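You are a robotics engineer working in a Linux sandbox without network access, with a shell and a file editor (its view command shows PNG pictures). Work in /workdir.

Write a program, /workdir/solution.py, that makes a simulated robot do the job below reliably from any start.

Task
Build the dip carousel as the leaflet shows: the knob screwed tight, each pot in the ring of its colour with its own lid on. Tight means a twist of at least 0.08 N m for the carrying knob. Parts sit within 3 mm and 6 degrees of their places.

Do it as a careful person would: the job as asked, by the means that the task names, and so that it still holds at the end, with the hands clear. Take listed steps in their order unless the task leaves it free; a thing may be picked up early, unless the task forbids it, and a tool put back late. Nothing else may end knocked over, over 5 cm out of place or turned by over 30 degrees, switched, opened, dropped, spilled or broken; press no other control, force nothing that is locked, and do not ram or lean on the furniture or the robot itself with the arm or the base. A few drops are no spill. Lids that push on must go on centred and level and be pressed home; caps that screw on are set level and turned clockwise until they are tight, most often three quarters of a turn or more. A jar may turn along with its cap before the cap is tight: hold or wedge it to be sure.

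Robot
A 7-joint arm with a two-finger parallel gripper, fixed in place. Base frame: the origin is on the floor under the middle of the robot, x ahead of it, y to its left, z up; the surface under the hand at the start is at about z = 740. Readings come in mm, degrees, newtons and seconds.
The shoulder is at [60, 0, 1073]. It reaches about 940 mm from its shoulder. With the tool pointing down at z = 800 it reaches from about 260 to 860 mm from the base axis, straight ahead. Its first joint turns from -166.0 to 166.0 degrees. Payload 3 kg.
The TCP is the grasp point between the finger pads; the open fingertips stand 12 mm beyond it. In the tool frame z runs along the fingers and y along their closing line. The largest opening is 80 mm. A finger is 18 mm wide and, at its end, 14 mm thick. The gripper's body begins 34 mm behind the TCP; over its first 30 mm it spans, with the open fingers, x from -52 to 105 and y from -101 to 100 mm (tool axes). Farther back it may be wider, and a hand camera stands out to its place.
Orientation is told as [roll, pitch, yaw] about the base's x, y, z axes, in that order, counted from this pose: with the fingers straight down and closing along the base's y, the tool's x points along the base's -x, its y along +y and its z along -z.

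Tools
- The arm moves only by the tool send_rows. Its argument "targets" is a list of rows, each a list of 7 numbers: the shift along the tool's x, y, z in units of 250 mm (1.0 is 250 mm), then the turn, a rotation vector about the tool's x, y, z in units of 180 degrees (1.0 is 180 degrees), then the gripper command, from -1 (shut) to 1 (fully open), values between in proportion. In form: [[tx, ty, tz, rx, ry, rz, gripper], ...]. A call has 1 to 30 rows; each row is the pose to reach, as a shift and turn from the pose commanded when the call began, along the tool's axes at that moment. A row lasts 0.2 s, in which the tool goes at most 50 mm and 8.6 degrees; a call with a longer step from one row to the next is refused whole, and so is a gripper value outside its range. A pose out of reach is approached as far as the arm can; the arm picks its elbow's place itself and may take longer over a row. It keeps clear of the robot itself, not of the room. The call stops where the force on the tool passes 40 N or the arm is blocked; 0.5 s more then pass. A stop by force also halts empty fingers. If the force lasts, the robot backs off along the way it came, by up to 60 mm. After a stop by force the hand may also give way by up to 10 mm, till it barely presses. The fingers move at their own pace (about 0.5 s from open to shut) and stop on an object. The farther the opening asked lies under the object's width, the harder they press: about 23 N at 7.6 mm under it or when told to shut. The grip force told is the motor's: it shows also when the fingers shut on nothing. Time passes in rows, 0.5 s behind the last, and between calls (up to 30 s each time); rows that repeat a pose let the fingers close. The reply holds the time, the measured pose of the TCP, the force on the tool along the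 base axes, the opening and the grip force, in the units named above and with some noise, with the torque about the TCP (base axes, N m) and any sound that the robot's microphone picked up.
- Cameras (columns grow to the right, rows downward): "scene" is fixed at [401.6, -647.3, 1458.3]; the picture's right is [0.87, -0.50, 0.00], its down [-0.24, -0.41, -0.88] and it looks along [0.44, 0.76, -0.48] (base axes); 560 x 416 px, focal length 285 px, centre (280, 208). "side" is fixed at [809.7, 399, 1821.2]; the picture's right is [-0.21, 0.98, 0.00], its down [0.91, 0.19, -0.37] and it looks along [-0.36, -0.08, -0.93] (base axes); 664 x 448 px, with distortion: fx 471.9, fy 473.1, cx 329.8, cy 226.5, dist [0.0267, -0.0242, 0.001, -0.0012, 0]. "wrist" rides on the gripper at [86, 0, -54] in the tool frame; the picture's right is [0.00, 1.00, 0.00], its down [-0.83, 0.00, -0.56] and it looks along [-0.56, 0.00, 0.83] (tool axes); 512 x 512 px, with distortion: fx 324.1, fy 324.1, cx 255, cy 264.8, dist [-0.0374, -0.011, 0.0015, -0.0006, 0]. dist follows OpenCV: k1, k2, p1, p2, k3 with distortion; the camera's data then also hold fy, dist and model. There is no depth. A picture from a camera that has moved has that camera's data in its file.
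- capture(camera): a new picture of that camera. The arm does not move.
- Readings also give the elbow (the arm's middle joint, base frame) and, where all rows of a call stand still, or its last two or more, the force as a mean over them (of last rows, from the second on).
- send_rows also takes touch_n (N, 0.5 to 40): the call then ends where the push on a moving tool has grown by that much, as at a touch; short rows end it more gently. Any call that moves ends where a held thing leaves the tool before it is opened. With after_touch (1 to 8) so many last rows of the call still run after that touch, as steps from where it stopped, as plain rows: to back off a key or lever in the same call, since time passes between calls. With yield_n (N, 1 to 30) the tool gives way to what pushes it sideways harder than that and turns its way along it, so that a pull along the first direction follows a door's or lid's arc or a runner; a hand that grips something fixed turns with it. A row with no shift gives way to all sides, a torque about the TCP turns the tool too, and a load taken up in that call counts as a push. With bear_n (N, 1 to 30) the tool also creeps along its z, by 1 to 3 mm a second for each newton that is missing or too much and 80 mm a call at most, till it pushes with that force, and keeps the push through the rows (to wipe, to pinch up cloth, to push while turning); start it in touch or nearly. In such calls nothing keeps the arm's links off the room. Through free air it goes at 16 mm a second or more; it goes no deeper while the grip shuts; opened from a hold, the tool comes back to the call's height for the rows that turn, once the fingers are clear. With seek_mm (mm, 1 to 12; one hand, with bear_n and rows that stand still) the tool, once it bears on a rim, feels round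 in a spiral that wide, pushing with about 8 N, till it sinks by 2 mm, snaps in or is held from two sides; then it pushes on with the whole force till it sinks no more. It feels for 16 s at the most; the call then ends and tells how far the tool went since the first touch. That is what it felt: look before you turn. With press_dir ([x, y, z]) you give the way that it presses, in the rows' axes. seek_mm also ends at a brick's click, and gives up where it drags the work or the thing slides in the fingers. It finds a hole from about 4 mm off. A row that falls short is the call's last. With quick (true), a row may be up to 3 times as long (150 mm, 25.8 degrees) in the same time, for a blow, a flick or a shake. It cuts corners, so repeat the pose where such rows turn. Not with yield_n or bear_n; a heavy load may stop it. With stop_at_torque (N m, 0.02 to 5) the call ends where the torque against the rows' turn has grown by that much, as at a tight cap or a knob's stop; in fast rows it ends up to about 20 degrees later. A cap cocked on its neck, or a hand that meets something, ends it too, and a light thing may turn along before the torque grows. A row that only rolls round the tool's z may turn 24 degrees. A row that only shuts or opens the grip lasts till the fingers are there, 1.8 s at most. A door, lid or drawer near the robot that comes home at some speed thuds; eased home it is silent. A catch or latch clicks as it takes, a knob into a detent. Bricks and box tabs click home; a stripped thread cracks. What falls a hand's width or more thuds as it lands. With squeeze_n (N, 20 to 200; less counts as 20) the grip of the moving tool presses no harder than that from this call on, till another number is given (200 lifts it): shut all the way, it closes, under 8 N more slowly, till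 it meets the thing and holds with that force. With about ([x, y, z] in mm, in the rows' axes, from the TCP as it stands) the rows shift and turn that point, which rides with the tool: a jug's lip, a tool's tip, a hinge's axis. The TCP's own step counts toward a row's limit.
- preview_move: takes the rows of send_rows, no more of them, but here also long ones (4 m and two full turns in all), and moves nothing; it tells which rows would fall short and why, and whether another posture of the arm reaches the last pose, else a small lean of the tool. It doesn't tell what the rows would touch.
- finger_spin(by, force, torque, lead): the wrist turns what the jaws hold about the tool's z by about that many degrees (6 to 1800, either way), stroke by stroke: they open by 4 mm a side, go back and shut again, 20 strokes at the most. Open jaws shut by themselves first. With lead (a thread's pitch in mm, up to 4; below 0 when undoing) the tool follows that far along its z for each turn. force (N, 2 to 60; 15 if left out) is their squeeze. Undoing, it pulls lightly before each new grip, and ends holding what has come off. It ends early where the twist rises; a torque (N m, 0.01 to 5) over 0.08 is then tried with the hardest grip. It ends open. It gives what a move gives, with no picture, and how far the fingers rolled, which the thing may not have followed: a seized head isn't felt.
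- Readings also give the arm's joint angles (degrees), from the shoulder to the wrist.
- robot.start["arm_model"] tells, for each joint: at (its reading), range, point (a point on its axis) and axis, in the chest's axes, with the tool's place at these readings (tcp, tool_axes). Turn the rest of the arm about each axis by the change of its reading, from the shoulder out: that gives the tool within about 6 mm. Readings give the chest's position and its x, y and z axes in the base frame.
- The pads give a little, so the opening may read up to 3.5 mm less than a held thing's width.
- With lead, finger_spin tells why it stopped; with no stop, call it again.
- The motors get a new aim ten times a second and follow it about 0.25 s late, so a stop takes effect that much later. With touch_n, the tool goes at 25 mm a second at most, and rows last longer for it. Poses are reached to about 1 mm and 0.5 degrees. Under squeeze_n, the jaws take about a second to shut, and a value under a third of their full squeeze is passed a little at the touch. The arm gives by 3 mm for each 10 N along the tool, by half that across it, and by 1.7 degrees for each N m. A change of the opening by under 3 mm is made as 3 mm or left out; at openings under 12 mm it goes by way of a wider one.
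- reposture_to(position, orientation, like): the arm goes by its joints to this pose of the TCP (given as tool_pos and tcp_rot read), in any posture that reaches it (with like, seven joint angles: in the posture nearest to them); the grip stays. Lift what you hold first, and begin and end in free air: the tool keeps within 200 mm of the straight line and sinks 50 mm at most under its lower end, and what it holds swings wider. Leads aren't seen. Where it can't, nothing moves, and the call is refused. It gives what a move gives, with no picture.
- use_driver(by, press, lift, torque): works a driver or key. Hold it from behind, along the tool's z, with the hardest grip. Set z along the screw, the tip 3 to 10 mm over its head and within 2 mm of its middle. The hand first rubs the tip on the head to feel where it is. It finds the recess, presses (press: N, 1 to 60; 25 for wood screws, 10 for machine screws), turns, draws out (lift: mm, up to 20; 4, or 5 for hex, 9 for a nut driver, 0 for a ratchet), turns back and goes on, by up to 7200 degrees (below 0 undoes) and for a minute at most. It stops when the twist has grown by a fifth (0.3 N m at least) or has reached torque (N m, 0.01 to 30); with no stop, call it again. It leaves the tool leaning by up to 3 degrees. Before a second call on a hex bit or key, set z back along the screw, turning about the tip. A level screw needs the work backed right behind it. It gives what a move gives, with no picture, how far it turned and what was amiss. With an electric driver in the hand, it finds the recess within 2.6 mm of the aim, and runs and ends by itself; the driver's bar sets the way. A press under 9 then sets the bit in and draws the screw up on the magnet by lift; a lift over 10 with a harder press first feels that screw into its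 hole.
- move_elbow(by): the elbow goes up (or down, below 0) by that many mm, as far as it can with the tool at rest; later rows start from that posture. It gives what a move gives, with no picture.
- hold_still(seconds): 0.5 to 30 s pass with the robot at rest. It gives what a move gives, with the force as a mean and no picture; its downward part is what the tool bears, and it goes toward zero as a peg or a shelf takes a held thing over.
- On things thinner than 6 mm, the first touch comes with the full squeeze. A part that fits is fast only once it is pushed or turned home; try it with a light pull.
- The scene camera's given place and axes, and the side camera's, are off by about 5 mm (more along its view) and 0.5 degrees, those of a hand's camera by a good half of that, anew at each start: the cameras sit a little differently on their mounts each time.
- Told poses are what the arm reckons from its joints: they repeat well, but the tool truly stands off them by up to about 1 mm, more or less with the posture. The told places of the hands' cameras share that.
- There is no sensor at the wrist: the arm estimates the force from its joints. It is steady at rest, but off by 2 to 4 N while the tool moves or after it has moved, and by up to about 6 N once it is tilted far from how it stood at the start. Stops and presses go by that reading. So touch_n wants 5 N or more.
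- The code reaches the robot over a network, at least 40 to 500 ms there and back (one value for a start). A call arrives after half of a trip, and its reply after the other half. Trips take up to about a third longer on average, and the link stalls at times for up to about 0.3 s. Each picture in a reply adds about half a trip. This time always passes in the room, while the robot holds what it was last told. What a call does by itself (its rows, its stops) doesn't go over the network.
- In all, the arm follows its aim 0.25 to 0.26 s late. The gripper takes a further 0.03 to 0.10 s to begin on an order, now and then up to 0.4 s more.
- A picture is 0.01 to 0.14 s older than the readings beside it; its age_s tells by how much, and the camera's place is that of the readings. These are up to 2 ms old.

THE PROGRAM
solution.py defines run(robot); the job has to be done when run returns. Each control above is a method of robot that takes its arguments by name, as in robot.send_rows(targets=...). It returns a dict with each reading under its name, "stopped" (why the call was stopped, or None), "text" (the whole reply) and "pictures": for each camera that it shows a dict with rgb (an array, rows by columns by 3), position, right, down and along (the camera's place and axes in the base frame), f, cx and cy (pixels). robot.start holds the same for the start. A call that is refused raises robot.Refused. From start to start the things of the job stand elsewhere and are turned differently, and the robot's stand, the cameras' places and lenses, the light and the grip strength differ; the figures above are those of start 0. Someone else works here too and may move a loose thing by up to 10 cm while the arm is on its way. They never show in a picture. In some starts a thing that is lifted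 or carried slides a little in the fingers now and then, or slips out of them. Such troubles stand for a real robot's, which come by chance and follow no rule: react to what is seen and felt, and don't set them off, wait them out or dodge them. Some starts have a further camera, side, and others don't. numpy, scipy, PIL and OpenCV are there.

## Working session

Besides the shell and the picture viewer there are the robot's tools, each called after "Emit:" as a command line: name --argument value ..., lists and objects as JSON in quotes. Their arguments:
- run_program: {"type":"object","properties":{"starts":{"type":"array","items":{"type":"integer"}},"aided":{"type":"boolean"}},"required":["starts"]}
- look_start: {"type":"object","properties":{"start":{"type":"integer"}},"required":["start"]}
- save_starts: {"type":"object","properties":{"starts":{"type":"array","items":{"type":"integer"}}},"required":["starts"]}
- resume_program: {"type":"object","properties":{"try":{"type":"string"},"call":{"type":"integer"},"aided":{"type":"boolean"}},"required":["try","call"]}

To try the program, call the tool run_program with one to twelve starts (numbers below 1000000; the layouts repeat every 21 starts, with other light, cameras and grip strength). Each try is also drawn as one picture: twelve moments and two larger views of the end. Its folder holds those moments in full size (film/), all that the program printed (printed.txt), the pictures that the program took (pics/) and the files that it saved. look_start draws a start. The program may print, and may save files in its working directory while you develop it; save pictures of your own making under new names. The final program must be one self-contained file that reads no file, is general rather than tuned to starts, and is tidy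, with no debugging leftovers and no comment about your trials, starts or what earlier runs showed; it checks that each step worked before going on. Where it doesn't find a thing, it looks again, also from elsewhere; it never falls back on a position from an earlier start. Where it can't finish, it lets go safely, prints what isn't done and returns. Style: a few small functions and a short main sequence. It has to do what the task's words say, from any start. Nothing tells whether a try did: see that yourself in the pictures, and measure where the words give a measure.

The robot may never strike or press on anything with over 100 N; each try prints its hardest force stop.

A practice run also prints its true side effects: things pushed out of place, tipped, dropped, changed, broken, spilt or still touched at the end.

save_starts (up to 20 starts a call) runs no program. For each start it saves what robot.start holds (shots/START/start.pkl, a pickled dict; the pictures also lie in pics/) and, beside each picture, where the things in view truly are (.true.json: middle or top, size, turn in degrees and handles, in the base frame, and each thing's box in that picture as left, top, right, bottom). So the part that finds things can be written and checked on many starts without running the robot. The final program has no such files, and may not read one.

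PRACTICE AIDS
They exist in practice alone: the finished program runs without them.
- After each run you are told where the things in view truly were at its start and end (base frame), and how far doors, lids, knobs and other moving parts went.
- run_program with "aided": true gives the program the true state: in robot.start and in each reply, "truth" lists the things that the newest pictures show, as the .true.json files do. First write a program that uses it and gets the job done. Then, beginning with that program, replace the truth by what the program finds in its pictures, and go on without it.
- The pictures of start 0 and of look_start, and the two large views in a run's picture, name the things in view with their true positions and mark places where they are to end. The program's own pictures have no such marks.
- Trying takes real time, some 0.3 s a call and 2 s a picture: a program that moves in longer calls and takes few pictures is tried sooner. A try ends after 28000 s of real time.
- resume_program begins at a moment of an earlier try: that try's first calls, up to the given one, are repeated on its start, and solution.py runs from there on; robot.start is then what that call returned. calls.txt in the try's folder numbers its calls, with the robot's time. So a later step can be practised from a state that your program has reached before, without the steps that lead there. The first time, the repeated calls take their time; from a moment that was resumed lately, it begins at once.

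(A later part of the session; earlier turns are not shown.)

```bash
cd /workdir && ls && wc -l src/*.py && cat build.sh && cat mkdrop.sh && cat ed.py && cat src/10_head.py src/20_arm.py
```

```text
build.sh
common.py
dev.py
ed.py
exp
geo.py
geo1.py
mkdrop.sh
mont.py
par.pkl
pics
runs
shots
show.py
solution.py
src
start0
t1.py
t10.py
t11.py
t12.py
t13.py
t14.py
t15.py
t16.py
t17.py
t2.py
t3.py
t4.py
t5.py
t6.py
t7.py
t8.py
t9.py
v
   53 src/10_head.py
  152 src/20_arm.py
  193 src/30_parts.py
  330 src/40_vision.py
   51 src/50_room.py
  218 src/55_plan.py
  488 src/60_job.py
 1485 total
#!/bin/bash
# ./build.sh dev | final
cd /workdir
if [ "$1" = final ]; then cat src/*.py | grep -v '#dbg$' > solution.py; else cat src/*.py exp/devtail.py > solution.py; fi
python -c "import ast;ast.parse(open('/workdir/solution.py').read())" && wc -l solution.py
#!/bin/bash
# mkdrop.sh seed lo hi [names...]
cd /workdir; ./build.sh dev >/dev/null
s=$1; lo=$2; hi=$3; shift 3
echo "SEED=$s; DROPS={n:($lo,$hi) for n in ORDER if any(k in n for k in '''${*:-a e i o}'''.split())}" >> solution.py
cat exp/drops.py >> solution.py
def sub(f,a,b):
    f='/workdir/src/'+f; s=open(f).read(); assert s.count(a)==1,(f,a,s.count(a)); open(f,'w').write(s.replace(a,b))
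def between(f,a,b,new):
    f='/workdir/src/'+f; s=open(f).read(); i=s.index(a); j=s.index(b,i) if b else len(s); open(f,'w').write(s[:i]+new+s[j:])
"""Builds the dip carousel: bearing, turntable, spacer, dish and knob on the rod, then pots and lids.

Lengths are in mm and angles in degrees. Everything is found with the wrist camera, by fitting
the parts' outlines to the edges in its pictures.
"""
from contextlib import suppress
from dataclasses import dataclass, field, replace
from functools import lru_cache
from itertools import combinations_with_replacement, product

import cv2
import numpy as np
from scipy import ndimage
from scipy.optimize import linear_sum_assignment
from scipy.spatial.transform import Rotation

TABLE = 740.0
UP = np.array([0.0, 0.0, 1.0])


class Setback(Exception):
    """A step did not work out; it may be tried again."""


def turn(axes, degrees):
    return Rotation.from_euler(axes, degrees, degrees=True).as_matrix()


def unit(v):
    return v / np.maximum(np.linalg.norm(v, axis=-1, keepdims=True), 1e-9)


def heading(degrees):
    return np.array([np.cos(np.radians(degrees)), np.sin(np.radians(degrees)), 0.0])


def bearing_of(v):
    return np.degrees(np.arctan2(v[1], v[0]))


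def wrap(degrees, middle=0.0):
    return (degrees - middle + 180) % 360 - 180 + middle


def at_height(point, z):
    return np.array([point[0], point[1], z], float)


def circle(radius, z=0.0):
    angle = np.radians(np.arange(0, 360, 5))
    return np.stack([radius * np.cos(angle), radius * np.sin(angle), 0 * angle + z], 1)


# ---------------------------------------------------------------- the arm

SHOULDER = np.array([60.0, 0.0, 1073.0])
UPPER_ARM, FOREARM, WRIST_BACK, WRIST_ASIDE = 326.6, 392.8, 207.0, 88.0
LONGEST = 714.0   # from the shoulder to the wrist
TOOL_DOWN = np.diag([-1.0, 1.0, -1.0])


def azimuth(point):
    return bearing_of(point - SHOULDER)


def radius_of(point):
    return np.linalg.norm((point - SHOULDER)[:2])


def polar(radius, angle, z):
    return at_height(SHOULDER + radius * heading(angle), z)


@lru_cache(maxsize=4096)
def tool_axes(yaw, tilt):
    return turn("yz", [tilt, yaw]) @ TOOL_DOWN


@dataclass(frozen=True)
class Pose:
    """A pose of the tool with level jaws; a positive tilt raises the camera's side."""
    pos: np.ndarray
    yaw: float
    tilt: float

    @property
    def axes(self):
        return tool_axes(self.yaw, self.tilt)

    def at(self, z):
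        return replace(self, pos=at_height(self.pos, z))

    def raised(self, dz):
        return self.at(self.pos[2] + dz)

    def holding(self, part):
        """The part in the frame of the tool in this pose."""
        return part.seen_from(self.pos, self.axes)

    def posture(self):
        """Estimate, with the elbow up: the wrist's centre, the forearm's direction, the stretch, joints 6 and 7."""
        along = self.axes[:, 2]
        hub = self.pos - WRIST_BACK * along
        forearm, spans = unit(hub - SHOULDER), []
        for _ in range(3):
            aside = -unit(forearm - (forearm @ along) * along)
            wrist = hub + WRIST_ASIDE * aside
            span = np.linalg.norm(wrist - SHOULDER)
            spans.append(span)
            bend = np.arccos(min((FOREARM**2 + span**2 - UPPER_ARM**2) / (2 * FOREARM * span), 1))
            pitch = np.arcsin((wrist[2] - SHOULDER[2]) / span) - bend - np.radians(12.1)
            forearm = np.cos(pitch) * heading(azimuth(wrist)) + np.sin(pitch) * UP
        joint6 = np.degrees(np.arccos(forearm @ along)) * np.sign(aside @ (SHOULDER - hub))
        return wrist, forearm, spans[0], joint6, wrap(-bearing_of(aside @ self.axes), -45)

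    def within_reach(self):
        """The pose, drawn towards the shoulder as far as the arm's length demands."""
        pose = self
        while pose.posture()[2] > LONGEST:
            pose = replace(pose, pos=pose.pos - 2 * heading(azimuth(pose.pos)))
        return pose

    def unwound(self):
        """The same pose, its yaw counted so that turning to it keeps joint 7 in its range."""
        return replace(self, yaw=wrap(self.yaw, azimuth(self.pos) - self.posture()[4]))


def sweep(start, goal, step=30.0):
    """Poses from start to goal, in an arc round the shoulder."""
    far = max(abs(wrap(goal.yaw - start.yaw)), abs(goal.tilt - start.tilt)) > 12 or \
        np.linalg.norm((goal.pos - start.pos)[:2]) > 50
    goal = goal.unwound() if far else replace(goal, yaw=wrap(goal.yaw, start.yaw))
    ends = np.array([[radius_of(p.pos), azimuth(p.pos), p.pos[2], p.yaw, p.tilt] for p in (start, goal)])
    change = ends[1] - ends[0]
    length = np.linalg.norm([change[0], np.radians(change[1]) * ends[:, 0].max(), change[2]])
    count = int(max(length / step, np.hypot(*change[3:]) / 6)) + 1
    poses = [Pose(polar(*row[:3]), *row[3:]) for row in np.linspace(*ends, count + 1)[1:]]
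    return [pose.within_reach() for pose in poses] if far or length > 60 else poses


class Arm:
    """Moves the tool through poses given in the base frame."""

    def __init__(self, robot):
        self.robot = robot
        self.opening = 80.0
        self.note(robot.start)

    def note(self, reply, aim=None):
        """Takes in a reply. The commanded pose is the last aim, drawn towards the measured pose."""
        self.reply = reply
        self.pos = np.array(reply["tool_pos"], float)
        self.axes = turn("xyz", reply["tcp_rot"]) @ TOOL_DOWN
        self.width = reply["width"]
        pos, self.aim_axes = self.pos, self.axes
        if aim is not None and not reply["stopped"]:
            miss = Rotation.from_matrix(aim.axes.T @ self.axes).as_rotvec()
            if np.linalg.norm(self.pos - aim.pos) < 2.5 and np.linalg.norm(miss) < 0.025:
                pos = aim.pos + 0.3 * (self.pos - aim.pos)
                self.aim_axes = aim.axes @ Rotation.from_rotvec(0.3 * miss).as_matrix()
        yaw = wrap(bearing_of(self.aim_axes[:, 1]) - 90, azimuth(pos) - reply["joint angles"][6])
        self.pose = Pose(pos, yaw, np.degrees(np.arctan2(self.aim_axes[2, 0], -self.aim_axes[2, 2])))

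    def follow(self, poses, **options):
        """Runs through the poses, one row each. Returns False where the arm was stopped or fell short."""
        for first in range(0, len(poses), 24):
            batch = poses[first:first + 24]
            rows = [[*(self.aim_axes.T @ (pose.pos - self.pose.pos) / 250),
                     *(Rotation.from_matrix(self.aim_axes.T @ pose.axes).as_rotvec() / np.pi),
                     self.opening / 40 - 1] for pose in batch]
            self.note(self.robot.send_rows(targets=np.array(rows).tolist(), **options), batch[-1])
            skew = Rotation.from_matrix(self.axes.T @ batch[-1].axes).magnitude()
            if self.reply["stopped"] or np.linalg.norm(self.pos - batch[-1].pos) > 6 or skew > 0.05:
                return False
        return True

    def move(self, *goals, step=30.0):
        poses = [self.pose]
        for goal in goals:
            poses += sweep(poses[-1], goal, step)
        if not self.follow(poses[1:] + poses[-1:]):
            raise Setback(f"the arm did not get to its pose ({self.reply['stopped'] or 'out of reach'})")

    def feel(self, goal, force, step=4.0, **options):
        """Moves slowly towards the goal. Returns True where the tool met something on the way."""
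        return not self.follow(sweep(self.pose, goal, step), touch_n=force, **options)

    def jaws(self, opening):
        self.opening = float(np.clip(opening, 0, 80))
        self.follow([self.pose] * 2)

    def rise(self, z):
        if self.pos[2] < z - 2:
            self.move(self.pose.at(z))

    def unwind(self, height):
        """Brings the shoulder back to its usual posture where it has twisted itself."""
        if abs(self.reply["joint angles"][2]) > 55:
            angle = azimuth(self.pos)
            self.rise(height)
            self.move(Pose(polar(450, angle, height), angle + 45, 0))
            self.note(self.robot.reposture_to(position=self.pos.tolist(), orientation=self.reply["tcp_rot"],
                                              like=[angle, -10, 0, 135, 0, 55, -45]))
```

```bash
cd /workdir && cat src/30_parts.py src/40_vision.py
```

```text
# ---------------------------------------------------------------- the parts


@dataclass(frozen=True)
class Shape:
    """A solid of revolution. Heights count from its underside, along its axis."""
    profile: tuple        # corners (radius, height) of its cross-section
    rims: tuple           # the corners that show as edges in a picture
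    drums: tuple          # cylinders (radius, from, to) that enclose it
    stances: dict         # the leans in which it can rest, and for each the height at which the jaws take it
    steady: float = 8.0   # the largest lean from which it settles upright

    @property
    def radius(self):
        return max(r for r, _ in self.profile)

    @property
    def height(self):
        return max(z for _, z in self.profile)


SHAPES = {
    "foot": Shape(((0, 0), (80, 0), (80, 23), (77, 26), (4, 26), (4, 131), (2.8, 132), (0, 132)),
                  (1, 2, 3, 4, 5), ((80, 0, 26), (4, 26, 132)), {}),
    "bearing": Shape(((4.6, 0), (21.9, 0), (21.9, 14), (4.6, 14)),
                     (0, 1, 2, 3), ((22, 0, 14),), {0: 14, 90: 7}, 45),
    "turntable": Shape(((4.4, 0), (103.7, 0), (103.7, 9), (14.9, 9), (14.9, 26), (4.4, 26)),
                       (1, 2, 3, 4, 5), ((104, 0, 9), (15, 9, 26)), {0: 23}),
    "ring": Shape(((26.5, 0), (30.3, 0), (30.3, 8), (26.5, 8)),
                  (0, 1, 2, 3), ((30.5, 0, 8),), {}),
    "spacer": Shape(((4.4, 0), (12.9, 0), (12.9, 50), (4.4, 50)),
                    (0, 1, 2, 3), ((13, 0, 50),), {0: 42, 90: 38}),
    "dish": Shape(((5.2, 0), (29.7, 0), (32.9, 14), (29.8, 14), (27.2, 4.3), (5.2, 4.3)),
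                  (0, 1, 2, 3, 4, 5), ((33, 0, 14),), {0: 14, 180: 7}, 98),
    "knob": Shape(((4.8, 0), (10.8, 0), (10.8, 13.2), (15.8, 22), (15.8, 34.2), (10.1, 39), (0, 39), (0, 16),
                   (4.8, 16)), (0, 1, 2, 3, 4, 5), ((11, 0, 13), (16, 13, 39)), {0: 29, 90: 29, 180: 25}),
    "pot": Shape(((0, 0), (24, 0), (24, 44), (21.6, 44), (21.6, 3), (0, 3)),
                 (1, 2, 3), ((24, 0, 44),), {0: 40, 90: 32, 180: 8}, 15),
    "lid": Shape(((0, 0), (20, 0), (20, 6), (25, 6), (25, 9.2), (7, 14.4), (7, 26.8), (5, 29.4), (0, 29.4)),
                 (1, 3, 4, 5, 7), ((25, 0, 13.5), (7, 13.5, 29.4)), {0: 28, 136: 7.5}, 65),
}
COLOURS = ("red", "yellow", "green", "blue", "purple")
HUES = {"red": 0, "brown": 19, "yellow": 50, "green": 135, "blue": 219, "purple": 264}
FINISHES = {"foot": None, "bearing": ("grey",), "turntable": ("yellow",), "spacer": ("grey",), "dish": ("grey",),
            "knob": ("brown",), "pot": COLOURS, "lid": COLOURS}
RING_CIRCLE = 70.0
STACK = ("bearing", "turntable", "spacer", "dish", "knob")
ORDER = (*STACK, *(f"{colour} {kind}" for kind in ("pot", "lid") for colour in COLOURS))
SEAT_HEIGHTS = {"bearing": 26, "turntable": 40, "spacer": 66, "dish": 116, "knob": 129, "pot": 49.5, "lid": 87.5}
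STANCES = [(kind, 0) for kind in SEAT_HEIGHTS] + [("knob", 90)]   # how the parts lie ready for use
ROD_TOP = TABLE + 132
MOUTHS = {"pot": TABLE + 57, "lid": TABLE + 93}   # where these enter their seats; all others enter at the rod's top
TIGHT_KNOB, PITCH = TABLE + 122, 1.25


@dataclass
class Part:
    kind: str
    pos: np.ndarray                                          # the middle of its underside
    frame: np.ndarray = field(default_factory=np.eye(3).copy)
    colour: str = ""
    rings: tuple = ()                                        # a turntable's rings, in its own frame
    support: float = 0.0                                     # the share of its outline that the pictures show
    evidence: float = 0.0                                    # how much more of it they show than chance would

    @property
    def name(self):
        return f"{self.colour} {self.kind}".strip()

    @property
    def shape(self):
        return SHAPES[self.kind]

    @property
    def axis(self):
        return self.frame[:, 2]

    @property
    def centre(self):
        return self.pos + self.axis * self.shape.height / 2

    @property
    def lean(self):
        return np.degrees(np.arccos(np.clip(self.axis[2], -1, 1)))

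    @property
    def stance(self):
        return min(self.shape.stances, key=lambda lean: abs(lean - self.lean))

    @property
    def bottom(self):
        level = np.linalg.norm(self.axis[:2])
        return self.pos[2] + min(z * self.axis[2] - r * level for r, z in self.shape.profile)

    def carried(self, pos, axes):
        """The part in the base frame, where it is given in a frame at pos with these axes."""
        return replace(self, pos=pos + axes @ self.pos, frame=axes @ self.frame)

    def seen_from(self, pos, axes):
        """The part in a frame at pos with these axes."""
        return replace(self, pos=(self.pos - pos) @ axes, frame=axes.T @ self.frame)

    def turned(self, rotation, centre):
        """The part, turned by a rotation vector and with its middle at centre."""
        frame = Rotation.from_rotvec(rotation).as_matrix() @ self.frame
        return replace(self, pos=centre - frame[:, 2] * self.shape.height / 2, frame=frame)

    def resting(self, spot, level):
        """The part, turned as it is, over that spot on a level surface."""
        return replace(self, pos=self.pos + at_height(spot - self.centre, level - self.bottom))

    def settled(self):
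        """The part in the stance that it takes when it is let go; None where that is left to chance."""
        lean = 0 if self.lean <= self.shape.steady else self.stance
        if abs(self.lean - lean) > (10 if lean else self.shape.steady):
            return None
        return replace(self, frame=turn("yz", [lean, bearing_of(self.axis)]), rings=()).resting(self.centre, TABLE)

    def overlaps(self, other):
        apart = np.abs(self.centre - other.centre)
        return (np.linalg.norm(apart[:2]) < 0.8 * (self.shape.radius + other.shape.radius)
                and self.columns()[0, 3] < other.columns()[0, 4] - 2)

    def columns(self):
        """Upright cylinders (x, y, radius, bottom, top) that enclose the part."""
        level, rise = np.linalg.norm(self.axis[:2]), abs(self.axis[2])
        rows = []
        for radius, low, high in self.shape.drums:
            half = (high - low) / 2
            x, y, z = self.pos + self.axis * (low + half)
            wide = min(np.hypot(radius, half), radius + half * level)
            tall = half * rise + radius * level
            rows.append((x, y, wide, z - tall, z + tall))
        if self.kind == "turntable":
            rows.append((*self.pos[:2], RING_CIRCLE + 30.5, self.pos[2], self.pos[2] + 17))
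        return np.array(rows)


def part_named(name):
    colour, _, kind = name.rpartition(" ")
    return Part(kind, np.zeros(3), colour=colour)


def columns_of(parts):
    return np.concatenate([part.columns() for part in parts] + [np.zeros((0, 5))])


def in_solid(profile, radius, z):
    inside = np.zeros(radius.shape, bool)
    for (r0, z0), (r1, z1) in zip(profile, profile[1:] + profile[:1]):
        if z0 != z1:
            inside ^= ((z0 > z) != (z1 > z)) & (radius < r0 + (z - z0) * (r1 - r0) / (z1 - z0))
    return inside


def outline(part, eye):
    """Points and tangents of the part's rims and flanks, as far as they can be seen from the eye."""
    profile, frame = part.shape.profile, part.frame
    eye = (eye - part.pos) @ frame
    points, tangents = [], []
    for radius, z in (profile[i] for i in part.shape.rims):
        angle = np.linspace(0, 2 * np.pi, int(np.clip(2.5 * radius, 14, 90)), endpoint=False)
        points.append(np.stack([radius * np.cos(angle), radius * np.sin(angle), 0 * angle + z], 1))
        tangents.append(np.stack([-np.sin(angle), np.cos(angle), 0 * angle], 1))
    for (r0, z0), (r1, z1) in zip(profile, profile[1:]):
        if z1 - z0 < 4:
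            continue
        cosine = (r0 + (r1 - r0) / (z1 - z0) * (eye[2] - z0)) / max(np.linalg.norm(eye[:2]), 1e-6)
        for side in (-1, 1) if abs(cosine) < 0.8 else ():
            out = heading(bearing_of(eye) + side * np.degrees(np.arccos(cosine)))
            count = int((z1 - z0) / 3)
            edge = out * (r1 - r0) + UP * (z1 - z0)
            points.append(out * r0 + UP * z0 + (np.arange(count)[:, None] + 0.5) / count * edge)
            tangents.append(np.tile(unit(edge), (count, 1)))
    points, tangents = np.concatenate(points), np.concatenate(tangents)
    rays = points[:, None] + unit(eye - points)[:, None] * np.geomspace(0.8, 100, 24)[:, None]
    seen = ~in_solid(profile, np.hypot(rays[..., 0], rays[..., 1]) + 0.1, rays[..., 2]).any(1)
    pieces = [(points[seen], tangents[seen])] + [outline(ring, eye) for ring in part.rings]
    points, tangents = map(np.concatenate, zip(*pieces))
    return points @ frame.T + part.pos, tangents @ frame.T


def hidden(points, eye, columns):
    """Which points have one of the upright cylinders between them and the eye."""
    rise = np.maximum(eye[2] - points[:, 2:], 1e-6)
    first = np.clip((columns[:, 3] - points[:, 2:]) / rise, 0, 1)
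    last = np.clip((columns[:, 4] - 1 - points[:, 2:]) / rise, 0, 1)
    way = (eye - points)[:, None, :2]
    gap = columns[:, :2] - points[:, None, :2]
    nearest = np.clip((gap * way).sum(2) / np.maximum((way * way).sum(2), 1e-6), first, last)
    return ((np.linalg.norm(gap - nearest[..., None] * way, axis=2) < columns[:, 2]) & (last > first)).any(1)


# ---------------------------------------------------------------- seeing

NO_COLUMNS = np.zeros((0, 5))
CLEAR = 0.3     # the least support with which a part counts as seen
CHANCE = 0.22   # the support that a misplaced outline may gather


class Camera:
    """The wrist camera: its told place on the tool, and what is learnt about it from the foot."""

    def __init__(self, picture, arm):
        self.place = (np.array(picture["position"]) - arm.pos) @ arm.axes
        axes = np.stack([picture["right"], picture["down"], picture["along"]], 1)
        self.axes = Rotation.from_matrix(arm.axes.T @ axes).as_matrix()
        self.mount = np.zeros(6)   # shift and turn against its told place
        self.white = np.zeros(3)   # the marble's colour, as logarithms


def finger_boxes(opening):
    """The fingers as boxes (low corner, high corner) in the tool frame."""
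    half = opening / 2
    right = [((-9.5, half, -9), (9.5, half + 14.5, 12)),
             ((-10.5, half + 8, -19), (10.5, half + 21, -9)),
             ((-11, half + 10, -35), (11, half + 27, -19))]
    return right + [((a[0], -b[1], a[2]), (b[0], -a[1], b[2])) for a, b in right]


def box_points(low, high, spacing=np.inf):
    """A lattice of points on the faces of a box, corners included."""
    ticks = [np.linspace(a, b, int((b - a) / spacing) + 2) for a, b in zip(low, high)]
    points = np.stack(np.meshgrid(*ticks), -1).reshape(-1, 3)
    return points[(np.isclose(points, low) | np.isclose(points, high)).any(1)]


class View:
    """One wrist picture without distortion."""

    def __init__(self, picture, arm, camera):
        self.camera = camera
        self.told_eye, self.told_axes = arm.pos + arm.axes @ camera.place, arm.axes @ camera.axes
        self.lens = np.array([[picture["f"], 0, picture["cx"]],
                              [0, picture.get("fy", picture["f"]), picture["cy"]], [0, 0, 1]])
        rgb = np.asarray(picture["rgb"], np.float32)
        size = rgb.shape[1::-1]
        maps = cv2.initUndistortRectifyMap(self.lens, np.array(picture.get("dist", [0.0] * 5), float), None,
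                                           self.lens, size, cv2.CV_32FC1)
        straight = cv2.remap(rgb, *maps, cv2.INTER_CUBIC, borderMode=cv2.BORDER_REPLICATE)
        self.rgb = cv2.GaussianBlur(np.clip(straight, 0, 255), (0, 0), 0.7)
        self.grain = float(np.median(np.linalg.norm(self.rgb[:, 2:] - self.rgb[:, :-2], axis=2)))
        self.valid = np.zeros(rgb.shape[:2], np.uint8)
        self.valid[3:-3, 3:-3] = 1
        margin = 1.0 if camera.mount.any() else 4.0
        for low, high in finger_boxes(arm.width):
            corners = box_points(np.subtract(low, margin), np.add(high, margin))
            self.paint(self.valid, corners @ arm.axes.T + arm.pos, 0)

    @property
    def eye(self):
        return self.told_eye + self.told_axes @ self.camera.mount[:3]

    @property
    def axes(self):
        return self.told_axes @ cv2.Rodrigues(self.camera.mount[3:])[0]

    def project(self, points):
        rays = (points - self.eye) @ self.axes @ self.lens.T
        return rays[..., :2] / np.maximum(rays[..., 2:], 1e-3)

    def paint(self, image, points, value):
        """Fills the convex hull of the points' pictures."""
        if ((points - self.eye) @ self.axes[:, 2]).min() > 5:
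            cv2.fillConvexPoly(image, cv2.convexHull(np.round(self.project(points)).astype(np.int32)), value)

    def shows(self, pixels):
        column, row = np.clip(np.round(pixels), 0, np.array(self.valid.shape[::-1]) - 1).astype(int).T
        return self.valid[row, column] > 0

    def frames(self, part):
        """Whether some of the part may be in the picture."""
        ray = (part.centre - self.eye) @ self.axes
        return ray[2] > 0 and np.abs(ray[:2]).max() < 0.8 * ray[2] + 1.3 * part.shape.radius

    def sample(self, pixels):
        pixels = pixels.astype(np.float32)
        return cv2.remap(self.rgb, pixels[..., 0], pixels[..., 1], cv2.INTER_LINEAR)

    def onto(self, image, grid, z):
        """The image as it lies on the level plane at height z."""
        plane = np.array([[grid.cell, 0, grid.corner[0]], [0, grid.cell, grid.corner[1]], [0, 0, z]], float)
        plane[:, 2] -= self.eye
        mapping = self.lens @ self.axes.T @ plane
        flat = cv2.warpPerspective(image, mapping, grid.size, flags=cv2.INTER_LINEAR | cv2.WARP_INVERSE_MAP)
        depth = mapping[2, 0] * np.arange(grid.size[0]) + mapping[2, 1] * np.arange(grid.size[1])[:, None]
        flat[depth + mapping[2, 2] < 1] = 0
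        return flat

    def edges(self, part, reach, blockers):
        """For each point of the outline: its normal in the picture, the way to the edge there, and its clarity."""
        points, tangents = outline(part, self.eye)
        pixels = self.project(points)
        keep = self.shows(pixels) & ~hidden(points, self.eye, blockers)
        if keep.sum() < 8:
            return None
        points, pixels = points[keep], pixels[keep]
        along = unit(self.project(points + 0.1 * tangents[keep]) - pixels)
        normals = along[:, ::-1] * [1, -1]
        steps = np.arange(-reach - 1.5, reach + 1.6, 0.5)
        across = pixels[:, None] + normals[:, None] * steps[:, None]
        ahead, behind = self.sample(across + along[:, None]), self.sample(across - along[:, None])
        values = (ahead + behind + self.sample(across)) / 3
        slope = np.linalg.norm(values[:, 4:] - values[:, :-4], axis=2)
        skew = np.linalg.norm(ahead - behind, axis=2)[:, 2:-2]
        floor = 1.5 * self.grain + 0.06 * values.mean((1, 2))[:, None]
        clarity = slope**2 / (slope**2 + 4 * skew**2 + floor**2)
        peaks = (slope[:, 1:-1] >= slope[:, 2:]) & (slope[:, 1:-1] > slope[:, :-2])
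        merit = peaks * clarity[:, 1:-1] * np.exp(-(steps[3:-3] / reach)**2)
        rows, best = np.arange(len(points)), merit.argmax(1)
        left, middle, right = (slope[rows, best + i] for i in range(3))
        offsets = steps[3:-3][best] + 0.25 * np.clip((left - right) / np.minimum(left - 2 * middle + right, -1e-6), -1, 1)
        return points, normals, offsets, clarity[rows, best + 1] * peaks[rows, best]


@dataclass
class Grid:
    """A raster over the table; columns run along x and rows along y."""
    corner: np.ndarray
    size: tuple
    cell: float

    @staticmethod
    def around(centre, half, cell):
        count = int(2 * half / cell) + 1
        return Grid(np.array(centre[:2]) - half, (count, count), cell)

    def point(self, column, row, z):
        return at_height(self.corner + self.cell * np.array([column, row]), z)


def fit(views, part, freedom, reaches=(5, 3, 2), blockers=NO_COLUMNS, frame=np.eye(3), calibrate=False):
    """The part moved so that its outline meets the pictures' edges.

    freedom: how far it is expected to be off, in shifts along and turns about the axes of `frame`.
    With calibrate, the camera's mount is corrected too.
    """
    views = [view for view in views if view.frames(part)]
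    spread = np.array([*freedom[:3], *np.radians(freedom[3:]), *np.multiply([4, 4, 4, 0.01, 0.01, 0.01], calibrate)])
    moved = np.zeros(12)
    for reach in reaches:
        rows, offsets, weights = [], [], []
        for view in views:
            found = view.edges(part, reach, blockers)
            if found is None:
                continue
            points, normals, offset, clarity = found
            local = (points - view.eye) @ view.axes
            slope = np.c_[normals, -(normals * local[:, :2]).sum(1) / local[:, 2]] * view.lens[0, 0] / local[:, 2:]
            pull = slope @ view.axes.T
            rows.append(np.c_[pull @ frame, np.cross(points - part.centre, pull) @ frame,
                              -slope, -np.cross(local, slope)])
            offsets.append(offset)
            weights.append(clarity**2)
        if not rows:
            break
        rows, offsets, weights = np.concatenate(rows) * spread, np.concatenate(offsets), np.concatenate(weights)
        step = np.zeros(12)
        for scale in (reach, reach / 2, reach / 4, reach / 4):
            weight = 0.3 * weights / (1 + ((offsets - rows @ step) / scale)**2)**2
            step = np.linalg.solve((rows.T * weight) @ rows + np.eye(12), rows.T @ (weight * offsets) - moved)
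        moved += step
        step = step * spread
        part = part.turned(frame @ step[3:6], part.centre + frame @ step[:3])
        views[0].camera.mount += step[6:]
    return rated(views, part, blockers)


def rated(views, part, blockers=NO_COLUMNS):
    """The part with the support and the evidence that the pictures' edges give it."""
    found = [edges for edges in (view.edges(part, 1.5, blockers) for view in views) if edges is not None]
    hits = np.concatenate([[]] + [clarity * np.exp(-(offsets / 1.5)**2) for _, _, offsets, clarity in found])
    return replace(part, support=hits.sum() / (len(hits) + 10), evidence=(hits - CHANCE).sum())


def colours_at(views, points, blockers=NO_COLUMNS):
    """The logarithms of the colours in which the views show the points."""
    colours = [np.zeros((0, 3))]
    for view in views:
        pixels = view.project(points)
        keep = view.shows(pixels) & ~hidden(points, view.eye, blockers)
        if keep.any():
            colours.append(np.log(view.sample(pixels[None, keep])[0] + 8))
    return np.concatenate(colours)


def chroma(colours):
    """Colours without their brightness: the direction is the hue, the length its strength."""
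    return colours @ np.array([[1, 0], [-0.5, 0.866], [-0.5, -0.866]], np.float32)


def tint_of(views, part, blockers=NO_COLUMNS):
    profile = np.array(part.shape.profile, float)
    middles = [(r, z) for r, z in (profile + np.roll(profile, -1, 0)) / 2 if r > part.shape.radius / 2]
    points = np.concatenate([circle(r, z)[::3] for r, z in middles]) @ part.frame.T + part.pos
    colours = colours_at(views, points, blockers)
    return np.median(chroma(colours - views[0].camera.white), 0) if len(colours) else np.zeros(2)


def colour_of(views, part, blockers=NO_COLUMNS):
    """The name of the part's colour: one of HUES, or "grey"."""
    tint = tint_of(views, part, blockers)
    if np.linalg.norm(tint) < 0.15:
        return "grey"
    names = HUES if part.kind == "knob" else COLOURS
    return min(names, key=lambda name: abs(wrap(HUES[name] - bearing_of(tint))))


def edge_field(views, grid, z):
    """On the plane at height z: the doubled direction of the edges, weighted by how well the views agree."""
    total, count = np.zeros((*grid.size[::-1], 2), np.float32), np.full(grid.size[::-1], 0.3, np.float32)
    for view in views:
        valid = cv2.erode(view.onto(view.valid, grid, z), np.ones((3, 3), np.uint8))
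        x, y, wide, tall = cv2.boundingRect(valid)
        if not wide:
            continue
        window = Grid(grid.corner + grid.cell * np.array([x, y]), (wide, tall), grid.cell)
        blur = 0.4 * grid.cell * view.lens[0, 0] / (view.eye[2] - z)
        flat = view.onto(np.log(cv2.GaussianBlur(view.rgb, (0, 0), blur) + 20), window, z)
        dx, dy = (cv2.Sobel(flat, -1, *order, scale=0.25) for order in ((1, 0), (0, 1)))
        xx, yy, xy = (np.einsum("ijk,ijk->ij", a, b) for a, b in ((dx, dx), (dy, dy), (dx, dy)))
        crop = np.s_[y:y + tall, x:x + wide]
        total[crop] += np.stack([xx - yy, 2 * xy], -1) * (valid[crop] / (xx + yy + 0.01))[..., None]
        count[crop] += valid[crop]
    return total / count[..., None]


def silhouette(part):
    """The part's contour as seen from above, as a closed polygon at one height."""
    rims = [part.shape.profile[i] for i in part.shape.rims]
    if abs(part.axis[2]) > 0.5:
        radius, z = max(rims, key=lambda rim: (rim[0], rim[1] * part.axis[2]))
        return circle(radius, z) @ part.frame.T + part.pos
    across = unit(np.cross(UP, part.axis))
    return part.pos + np.array([z * part.axis + side * r * across for side in (1, -1) for r, z in rims[::side]])


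def matches(views, grid, model, fields):
    """Scores and copies of the model at the places where its silhouette meets the edges."""
    model = replace(model, pos=model.pos - at_height(model.centre, 0))
    polygon = silhouette(model)
    z = round(polygon[:, 2].mean())
    if z not in fields:
        fields[z] = edge_field(views, grid, z)
    half = int(np.abs(polygon[:, :2]).max() / grid.cell) + 2
    kernel = np.zeros((2 * half + 1, 2 * half + 1, 2), np.float32)
    for start, end in zip(polygon, np.roll(polygon, -1, 0)):
        side = np.linalg.norm(end - start)
        cells = np.round(np.linspace(start, end, int(side) + 1, endpoint=False) / grid.cell + half).astype(int)
        np.add.at(kernel, (cells[:, 1], cells[:, 0]), -heading(2 * bearing_of(end - start))[:2] * side / len(cells))
    kernel /= np.linalg.norm(kernel, axis=2).sum()
    score = sum(cv2.filter2D(np.ascontiguousarray(fields[z][..., i]), -1, kernel[..., i]) for i in (0, 1))
    rows, columns = np.nonzero((score == cv2.dilate(score, np.ones((7, 7), np.uint8))) & (score > 0.2))
    return [(score[row, column], replace(model, pos=model.pos + grid.point(column, row, 0)))
            for row, column in zip(rows, columns)]


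def likeliest(scored, count):
    return [part for _, part in sorted(scored, key=lambda pair: -pair[0])[:count]]


def clearest(parts):
    return max(parts, key=lambda part: part.support)


def refind(views, part, span, freedom, blockers=NO_COLUMNS):
    """The part, looked for within span of its last place."""
    grid = Grid.around(part.centre, span + part.shape.radius + 8, 1.5)
    near = [(score, guess) for score, guess in matches(views, grid, part, {})
            if np.linalg.norm(guess.centre - part.centre) < span]
    return clearest(fit(views, guess, freedom, (6, 4, 3, 2), blockers) for guess in [part] + likeliest(near, 3))


def proposals(views, grid, kind, lean, level, fields, count):
    """The likeliest places of a part of that kind, lying with that lean on that level."""
    models = [Part(kind, np.zeros(3), turn("yz", [lean, angle])).resting(np.zeros(3), level)
              for angle in (range(0, 360, 20) if lean % 180 else [0])]
    return likeliest([pair for model in models for pair in matches(views, grid, model, fields)], count)


def painted(views, part, blockers=NO_COLUMNS):
    """The part under the name that its colour gives it; None where no such part has that colour."""
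    finishes, colour = FINISHES[part.kind], colour_of(views, part, blockers)
    if finishes is None or colour in finishes:
        return replace(part, colour=colour if finishes is COLOURS else "")
    return None


def candidates(views, grid, stances, blockers):
    """What may be parts on the table in the given stances (kind, lean), the clearest first."""
    fields, found = {}, []
    for kind, lean in stances:
        guesses = (painted(views, guess, blockers) for guess in proposals(views, grid, kind, lean, TABLE, fields, 24))
        found += [fit(views, guess, (5, 5, 0, 0, 0, 15), blockers=blockers) for guess in guesses if guess]
    return sorted((part for part in found if part.support > CLEAR), key=lambda part: -part.support)


def tumbled(views, grid, name, blockers):
    """What may be the named part in any stance and on top of anything, the best attested first."""
    model, fields = part_named(name), {}
    guesses = [painted(views, guess, blockers) for level in TABLE + np.arange(0, 130, 12)
               for lean in model.shape.stances for guess in proposals(views, grid, model.kind, lean, level, fields, 8)]
    found = [fit(views, guess, (5, 5, 6, 15, 15, 15), (7, 5, 4), blockers) for guess in guesses if guess and guess.name == name]
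    found = [fit(views, part, (3, 3, 3, 10, 10, 10), (4, 3, 2, 2), blockers)
             for part in sorted(found, key=lambda part: -part.evidence)[:20]]
    return sorted((part for part in found if part.support > CLEAR), key=lambda part: -part.evidence)


def find_rings(views, turntable, blockers):
    """The turntable's five rings by colour."""
    def rings(angle):
        places = [RING_CIRCLE * heading(angle + 72 * i) + 9 * UP for i in range(5)]
        return [Part("ring", place).carried(turntable.pos, turntable.frame) for place in places]

    angle = max(np.arange(0, 72, 1.2), key=lambda a: sum(rated(views, ring, blockers).support for ring in rings(a)))
    found = [fit(views, ring, (1.5, 1.5, 1.5, 0, 0, 0), (3, 2), blockers) for ring in rings(angle)]
    angles = [wrap(bearing_of((ring.pos - turntable.pos) @ turntable.frame) - 72 * i, angle) for i, ring in enumerate(found)]
    angle = np.average(angles, weights=[ring.support**2 + 1e-6 for ring in found])
    hues = np.array([bearing_of(tint_of(views, ring, blockers)) for ring in found])
    _, order = linear_sum_assignment(np.abs(wrap(np.array([HUES[c] for c in COLOURS])[:, None] - hues)))
    return {colour: replace(rings(angle)[i], support=found[i].support) for colour, i in zip(COLOURS, order)}
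```

```bash
cd /workdir && cat src/50_room.py src/55_plan.py
```

```text
# ---------------------------------------------------------------- room to move

LOOKOUT = 1060.0   # the height from which the table is surveyed


def large_patches(mask, width, area):
    labels, _ = ndimage.label(ndimage.binary_opening(mask, np.ones((width, width))))
    return (np.bincount(labels.ravel())[labels] > area) & (labels > 0)


def bare(view, table_colour):
    """Where a view shows nothing but the table."""
    shade = np.log(cv2.GaussianBlur(view.rgb, (0, 0), 1.2) + 8) - table_colour
    bright = shade.mean(2)
    plain = ((np.linalg.norm(chroma(shade), axis=2) < 0.045) & (bright > -0.7) & (bright < 0.5)
             & (np.hypot(*np.gradient(bright)) < 0.03) & (view.valid > 0))
    return 255 * ndimage.binary_dilation(large_patches(plain, 5, 2500)).astype(np.uint8)


class Clutter:
    """What stands on the table besides the parts: the space that no view shows to be empty."""

    def __init__(self, views, parts, foot):
        self.grid = grid = Grid.around(foot.pos, 760, 8.0)
        table_colour = np.median(colours_at(views, np.r_[circle(110), circle(135)] + foot.pos), 0)
        levels = np.arange(TABLE, LOOKOUT - 50, grid.cell)
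        empty = np.zeros((len(levels), *grid.size), bool)
        for view in views:
            mask = bare(view, table_colour)
            empty |= np.array([view.onto(mask, grid, z) > 200 for z in levels])
        heights = ndimage.grey_opening(np.cumprod(~empty, 0).sum(0), 2) * self.past_edge(empty[0])
        places = grid.corner + grid.cell * np.indices(grid.size).T
        for x, y, radius, _, top in columns_of(parts):
            gap = np.linalg.norm(places - [x, y], axis=2) - radius
            heights[(gap < 12) | ((gap < 60) & (TABLE + grid.cell * heights < top + 12))] = 0
        self.heights = heights
        solid = np.arange(len(levels) + 14)[:, None, None] < heights
        self.distances = ndimage.distance_transform_edt(~solid) - ndimage.distance_transform_edt(solid)

    def past_edge(self, table):
        """The cells that lie beyond the table's near edge, as seen from the robot."""
        table = ndimage.binary_erosion(large_patches(table, 4, 2500))
        robot = ((SHOULDER[:2] - self.grid.corner) / self.grid.cell)[::-1]
        return np.any([ndimage.affine_transform(table, [share, share], robot * (1 - share), order=0)
                       for share in np.linspace(0.3, 1, 50)], 0)

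    def clearance(self, points):
        cells = np.moveaxis(points - self.grid.point(0, 0, TABLE), -1, 0)[::-1] / self.grid.cell
        return self.grid.cell * ndimage.map_coordinates(self.distances, cells, order=1, mode="nearest")


BODY_BOXES = [((-20, -101, -60), (20, 101, -34)), ((-31, -101, -105), (31, 101, -60)),
              ((-52, -16, -82), (-28, 16, -45)), ((-45, -45, -160), (45, 45, -105))]
CAMERA_OUTLINE = [(30, -85), (76, -62), (96, -47), (110, -67), (90, -83), (30, -100)]
BODY = np.concatenate([box_points(low, high, 12) for low, high in BODY_BOXES] +
                      [np.linspace((a[0], y, a[1]), (b[0], y, b[1]), 6) for y in (-13, 0, 13)
                       for a, b in zip(CAMERA_OUTLINE, CAMERA_OUTLINE[1:])])
BALL = unit(box_points((-1, -1, -1), (1, 1, 1), 0.9))
SLACK = 7.0   # between an open finger and the part
FIRST_TURN = 60   # by which the knob is turned onto the thread before it is let go
YAWS = range(0, 360, 10)
TILTS = range(-55, 65, 5)


@lru_cache(maxsize=64)
def finger_points(opening):
    return np.concatenate([box_points(low, high, 7) for low, high in finger_boxes(opening)])


def endwise(load):
    """Whether a part, given in the tool's frame, has its ends towards the fingers."""
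    return abs(load.axis[1]) > 0.7


def girth(load):
    """How far apart the fingers are when they hold the part."""
    drums, height = load.shape.drums, -load.pos @ load.axis
    return load.shape.height if endwise(load) else 2 * (drums[-1] if height > drums[-1][1] else drums[0])[0]


def opening_for(load):
    return min(girth(load) + 2 * SLACK, 80.0)


def distance(aside, above):
    """The distance from a cylinder, given the distances from its side and from its end."""
    return np.where((aside > 0) & (above > 0), np.hypot(aside, above), np.maximum(aside, above))


def gaps(points, columns):
    """For each column, its distance from the nearest of the points."""
    aside = np.linalg.norm(points[:, None, :2] - columns[:, :2], axis=2) - columns[:, 2]
    return distance(aside, points[:, 2:] - columns[:, 4]).min(0)


def body_gap(pose, load):
    """How far the gripper's body keeps from the table and from the part that it holds."""
    x, y, z = ((BODY - load.pos) @ load.frame).T
    own = [distance(np.hypot(x, y) - r, np.maximum(z - high, low - z)).min() for r, low, high in load.shape.drums]
    return min((BODY @ pose.axes[2]).min() + pose.pos[2] - TABLE, *own)


def tilt_cost(tilt):
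    return 0.5 * min(abs(tilt), 10) + 0.003 * tilt**2 if abs(tilt) < 66 else np.inf


class Room:
    """Rates poses of the hand among the clutter and the given parts."""

    def __init__(self, clutter, parts):
        self.clutter, self.columns = clutter, columns_of(parts)

    def margins(self, pose, opening, load=None):
        """How far the hand, with its wrist and its load, keeps from each part and from the clutter."""
        wrist, forearm, *_ = pose.posture()
        points = [np.r_[BODY, finger_points(opening), 60 * BALL - WRIST_BACK * UP] @ pose.axes.T + pose.pos,
                  wrist + 65 * BALL, wrist - 100 * forearm + 60 * BALL]
        if load is not None:
            for x, y, radius, bottom, _ in load.carried(pose.pos, pose.axes).columns():
                points += [circle(share * radius, bottom)[::3] + [x, y, 0] for share in (1, 0.7, 0.35)]
        points = np.concatenate(points)
        near = np.linalg.norm(self.columns[:, :2] - pose.pos[:2], axis=1) < 260 + self.columns[:, 2]
        return gaps(points, self.columns[near]), self.clutter.clearance(points).min()

    def cost(self, pose, part):
        """How awkward it is to hold the part, where it is, in that pose; infinite where that can't be done."""
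        load = pose.holding(part)
        own = body_gap(pose, load)
        cost = tilt_cost(pose.tilt) + max(8 - own, 0)**2 / 4
        for _, _, stretch, joint6, joint7 in (pose.posture(), pose.raised(70).posture()):
            if own < 3 or stretch > LONGEST or not (5 < joint6 < 165 and abs(joint7 + 45) < 152):
                return np.inf
            cost += max(stretch - LONGEST + 12, 0) / 4 + max(20 - joint6, 0) / 4 + abs(joint7 + 45) / 150
        parts, clutter = self.margins(pose, opening_for(load))
        if (parts < 1).any() or clutter < -30:
            return np.inf
        return cost + (np.maximum(14 - parts, 0)**2).sum() / 10 + max(20 - clutter, 0)**2 / 25

    def spot_cost(self, spot):
        """How cramped or far off a place on the table is."""
        free = min(*(np.linalg.norm(self.columns[:, :2] - spot[:2], axis=1) - self.columns[:, 2]),
                   self.clutter.clearance(at_height(spot, TABLE)[None])[0])
        return max(110 - free, 0)**2 / 150 + abs(radius_of(spot) - 580) / 40

    def route(self, start, goal, opening, load=None):
        """Waypoints to the goal, in an arc or round a corner. A load is carried no higher than it has to be."""
        inner, outer = sorted((start, goal), key=lambda pose: radius_of(pose.pos))
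        corner = replace(outer, pos=polar(radius_of(inner.pos), azimuth(outer.pos), outer.pos[2])).unwound()
        levels = np.arange(min(start.pos[2], goal.pos[2]), LOOKOUT + 70, 15)
        ways = []
        for poses in ([start, *sweep(start, goal)], [start, *sweep(start, corner), *sweep(corner, goal)]):
            needed = [next((z for z in levels if self.free(pose.at(z).within_reach(), opening, load, (start, goal))),
                           levels[-1]) for pose in poses]
            needed[0], needed[-1] = max(needed[0], start.pos[2]), max(needed[-1], goal.pos[2])
            needed = ndimage.maximum_filter1d(needed, 2 * len(poses) if load is None else 3, mode="nearest")
            heights = np.minimum(np.maximum.accumulate(needed), np.maximum.accumulate(needed[::-1])[::-1])
            ways.append([pose.at(z).within_reach() for pose, z in zip(poses, heights)])
        return min(ways, key=lambda way: max(pose.pos[2] for pose in way) + len(way)) + [goal]

    def free(self, pose, opening, load=None, ends=()):
        parts, clutter = self.margins(pose, opening, load)
        least = min([15] + [self.margins(end, opening)[1] - 3 for end in ends
                            if np.linalg.norm((end.pos - pose.pos)[:2]) < 60])
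        return clutter > least and (parts > 10).all()


    def grasp(self, part, yaw, tilt):
        """The cost and the pose of a grasp; where the part lies among others, the fingers stay a little higher."""
        pose = grasp_pose(part, yaw, tilt)
        lifts = (0, 4, 8) if part.bottom > TABLE + 5 else (0,)
        return cheapest((self.cost(pose.raised(lift), part) + 5 * lift, pose.raised(lift)) for lift in lifts)


def cheapest(options):
    return min(options, key=lambda option: option[0])


def tip_depth(tilt):
    """How far the fingertips reach below the grasp point."""
    return 12 * np.cos(np.radians(tilt)) + 9.5 * abs(np.sin(np.radians(tilt)))


def upright_tilt(load):
    """The tilt of the tool that brings a part, given in the tool's frame, upright."""
    return np.degrees(np.arctan2(load.axis[0], -load.axis[2]))


def grasp_pose(part, yaw, tilt):
    """The pose that takes the part, with the fingertips clear of what lies under them."""
    load, (base, *others) = Pose(part.pos, yaw, tilt).holding(part), part.shape.drums
    height = part.shape.height / 2 if endwise(load) else part.shape.stances[part.stance]
    if part.stance == 0 and others and base[0] > others[0][0]:
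        height = max(height, base[2] + tip_depth(upright_tilt(load)) + 2)
    pos = part.pos + part.axis * height
    return Pose(at_height(pos, max(pos[2], max(part.bottom, TABLE) + tip_depth(tilt) + 2)), yaw, tilt)


def best_grasp(room, part, onward):
    """The cost and the pose of the best grasp; onward(load) is the cost of what follows it."""
    if 8 < part.lean < 172:
        choices = bearing_of(part.axis) + np.arange(0, 360, 90 if abs(part.lean - 90) < 10 else 180)[:, None]
    else:
        choices = [YAWS]
    best = np.inf, None
    for tilt, yaws in product(sorted(TILTS, key=abs), choices):
        if tilt_cost(tilt) < best[0]:
            cost, pose = cheapest(room.grasp(part, yaw, tilt) for yaw in yaws)
            if cost < best[0]:
                best = cheapest([best, (cost + onward(pose.holding(part)), pose)])
    return best


def seating_pose(load, place, yaw):
    """The pose that brings the load upright to that place."""
    pose = Pose(place, yaw, upright_tilt(load))
    return replace(pose, pos=place - pose.axes @ load.pos)


def release_height(seat, load):
    """Where the load is let go: on its seat, or as far down the rod as the palm allows."""
    return max(seat.pos[2], ROD_TOP - 29 + load.pos @ load.axis) if seat.kind in STACK else seat.pos[2]


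def best_seating(room, load, seat):
    """The cost and the yaw of the best way to bring the load to its seat. The knob needs room to be turned."""
    if endwise(load):
        return np.inf, None
    seat = replace(seat, pos=at_height(seat.pos, release_height(seat, load)))
    costs = np.array([room.cost(seating_pose(load, seat.pos, yaw), seat) for yaw in YAWS])
    if seat.kind == "knob":
        costs = np.max([np.roll(costs, step) for step in range(FIRST_TURN // YAWS.step + 1)], 0)
    return costs.min(), YAWS[costs.argmin()]


def on_table(load, spot, yaw, tilt):
    """The pose that brings the load onto that spot of the table, and the part as it then lies."""
    axes = tool_axes(yaw, tilt)
    part = load.carried(np.zeros(3), axes).resting(spot, TABLE)
    return Pose(part.pos - axes @ load.pos, yaw, tilt), part


def parking_tilts(load):
    """Costs and tilts for putting the load on the table, the best first: it should end in a handy stance."""
    exact = [wrap(upright_tilt(load) + side * lean) for lean in load.shape.stances for side in (1, -1)]
    options = [(np.inf, 0)]
    for tilt in {*TILTS, *exact}:
        pose, part = on_table(load, SHOULDER, 0, tilt)
        if body_gap(pose, load) > 5 and pose.pos[2] - tip_depth(tilt) > TABLE:
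            rest = part.settled()
            cost = 300 if rest is None else abs(part.lean - rest.lean) + rest.lean * ((rest.kind, rest.stance) not in STANCES)
            options.append((cost + tilt_cost(tilt), tilt))
    return sorted(options)


def best_parking(room, load, spots):
    """The pose that puts the load on one of the spots so that it is easy to take again, and the part as it then lies."""
    best = np.inf, None, None
    spots = sorted(((room.spot_cost(spot), spot) for spot in spots), key=lambda option: option[0])[:10]
    for (stance_cost, tilt), (spot_cost, spot), yaw in product(parking_tilts(load), spots, YAWS[::2]):
        cost = stance_cost + spot_cost
        if cost < best[0]:
            pose, part = on_table(load, spot, yaw, tilt)
            cost += room.cost(pose, part) - tilt_cost(tilt)
            if cost < best[0] and part.shape.steady < part.lean < 170:
                cost += min(60, *(room.grasp(part, bearing_of(part.axis), steep)[0] for steep in (35, 45)))
            best = cheapest([best, (cost, pose, part)])
    return best[1:]
```

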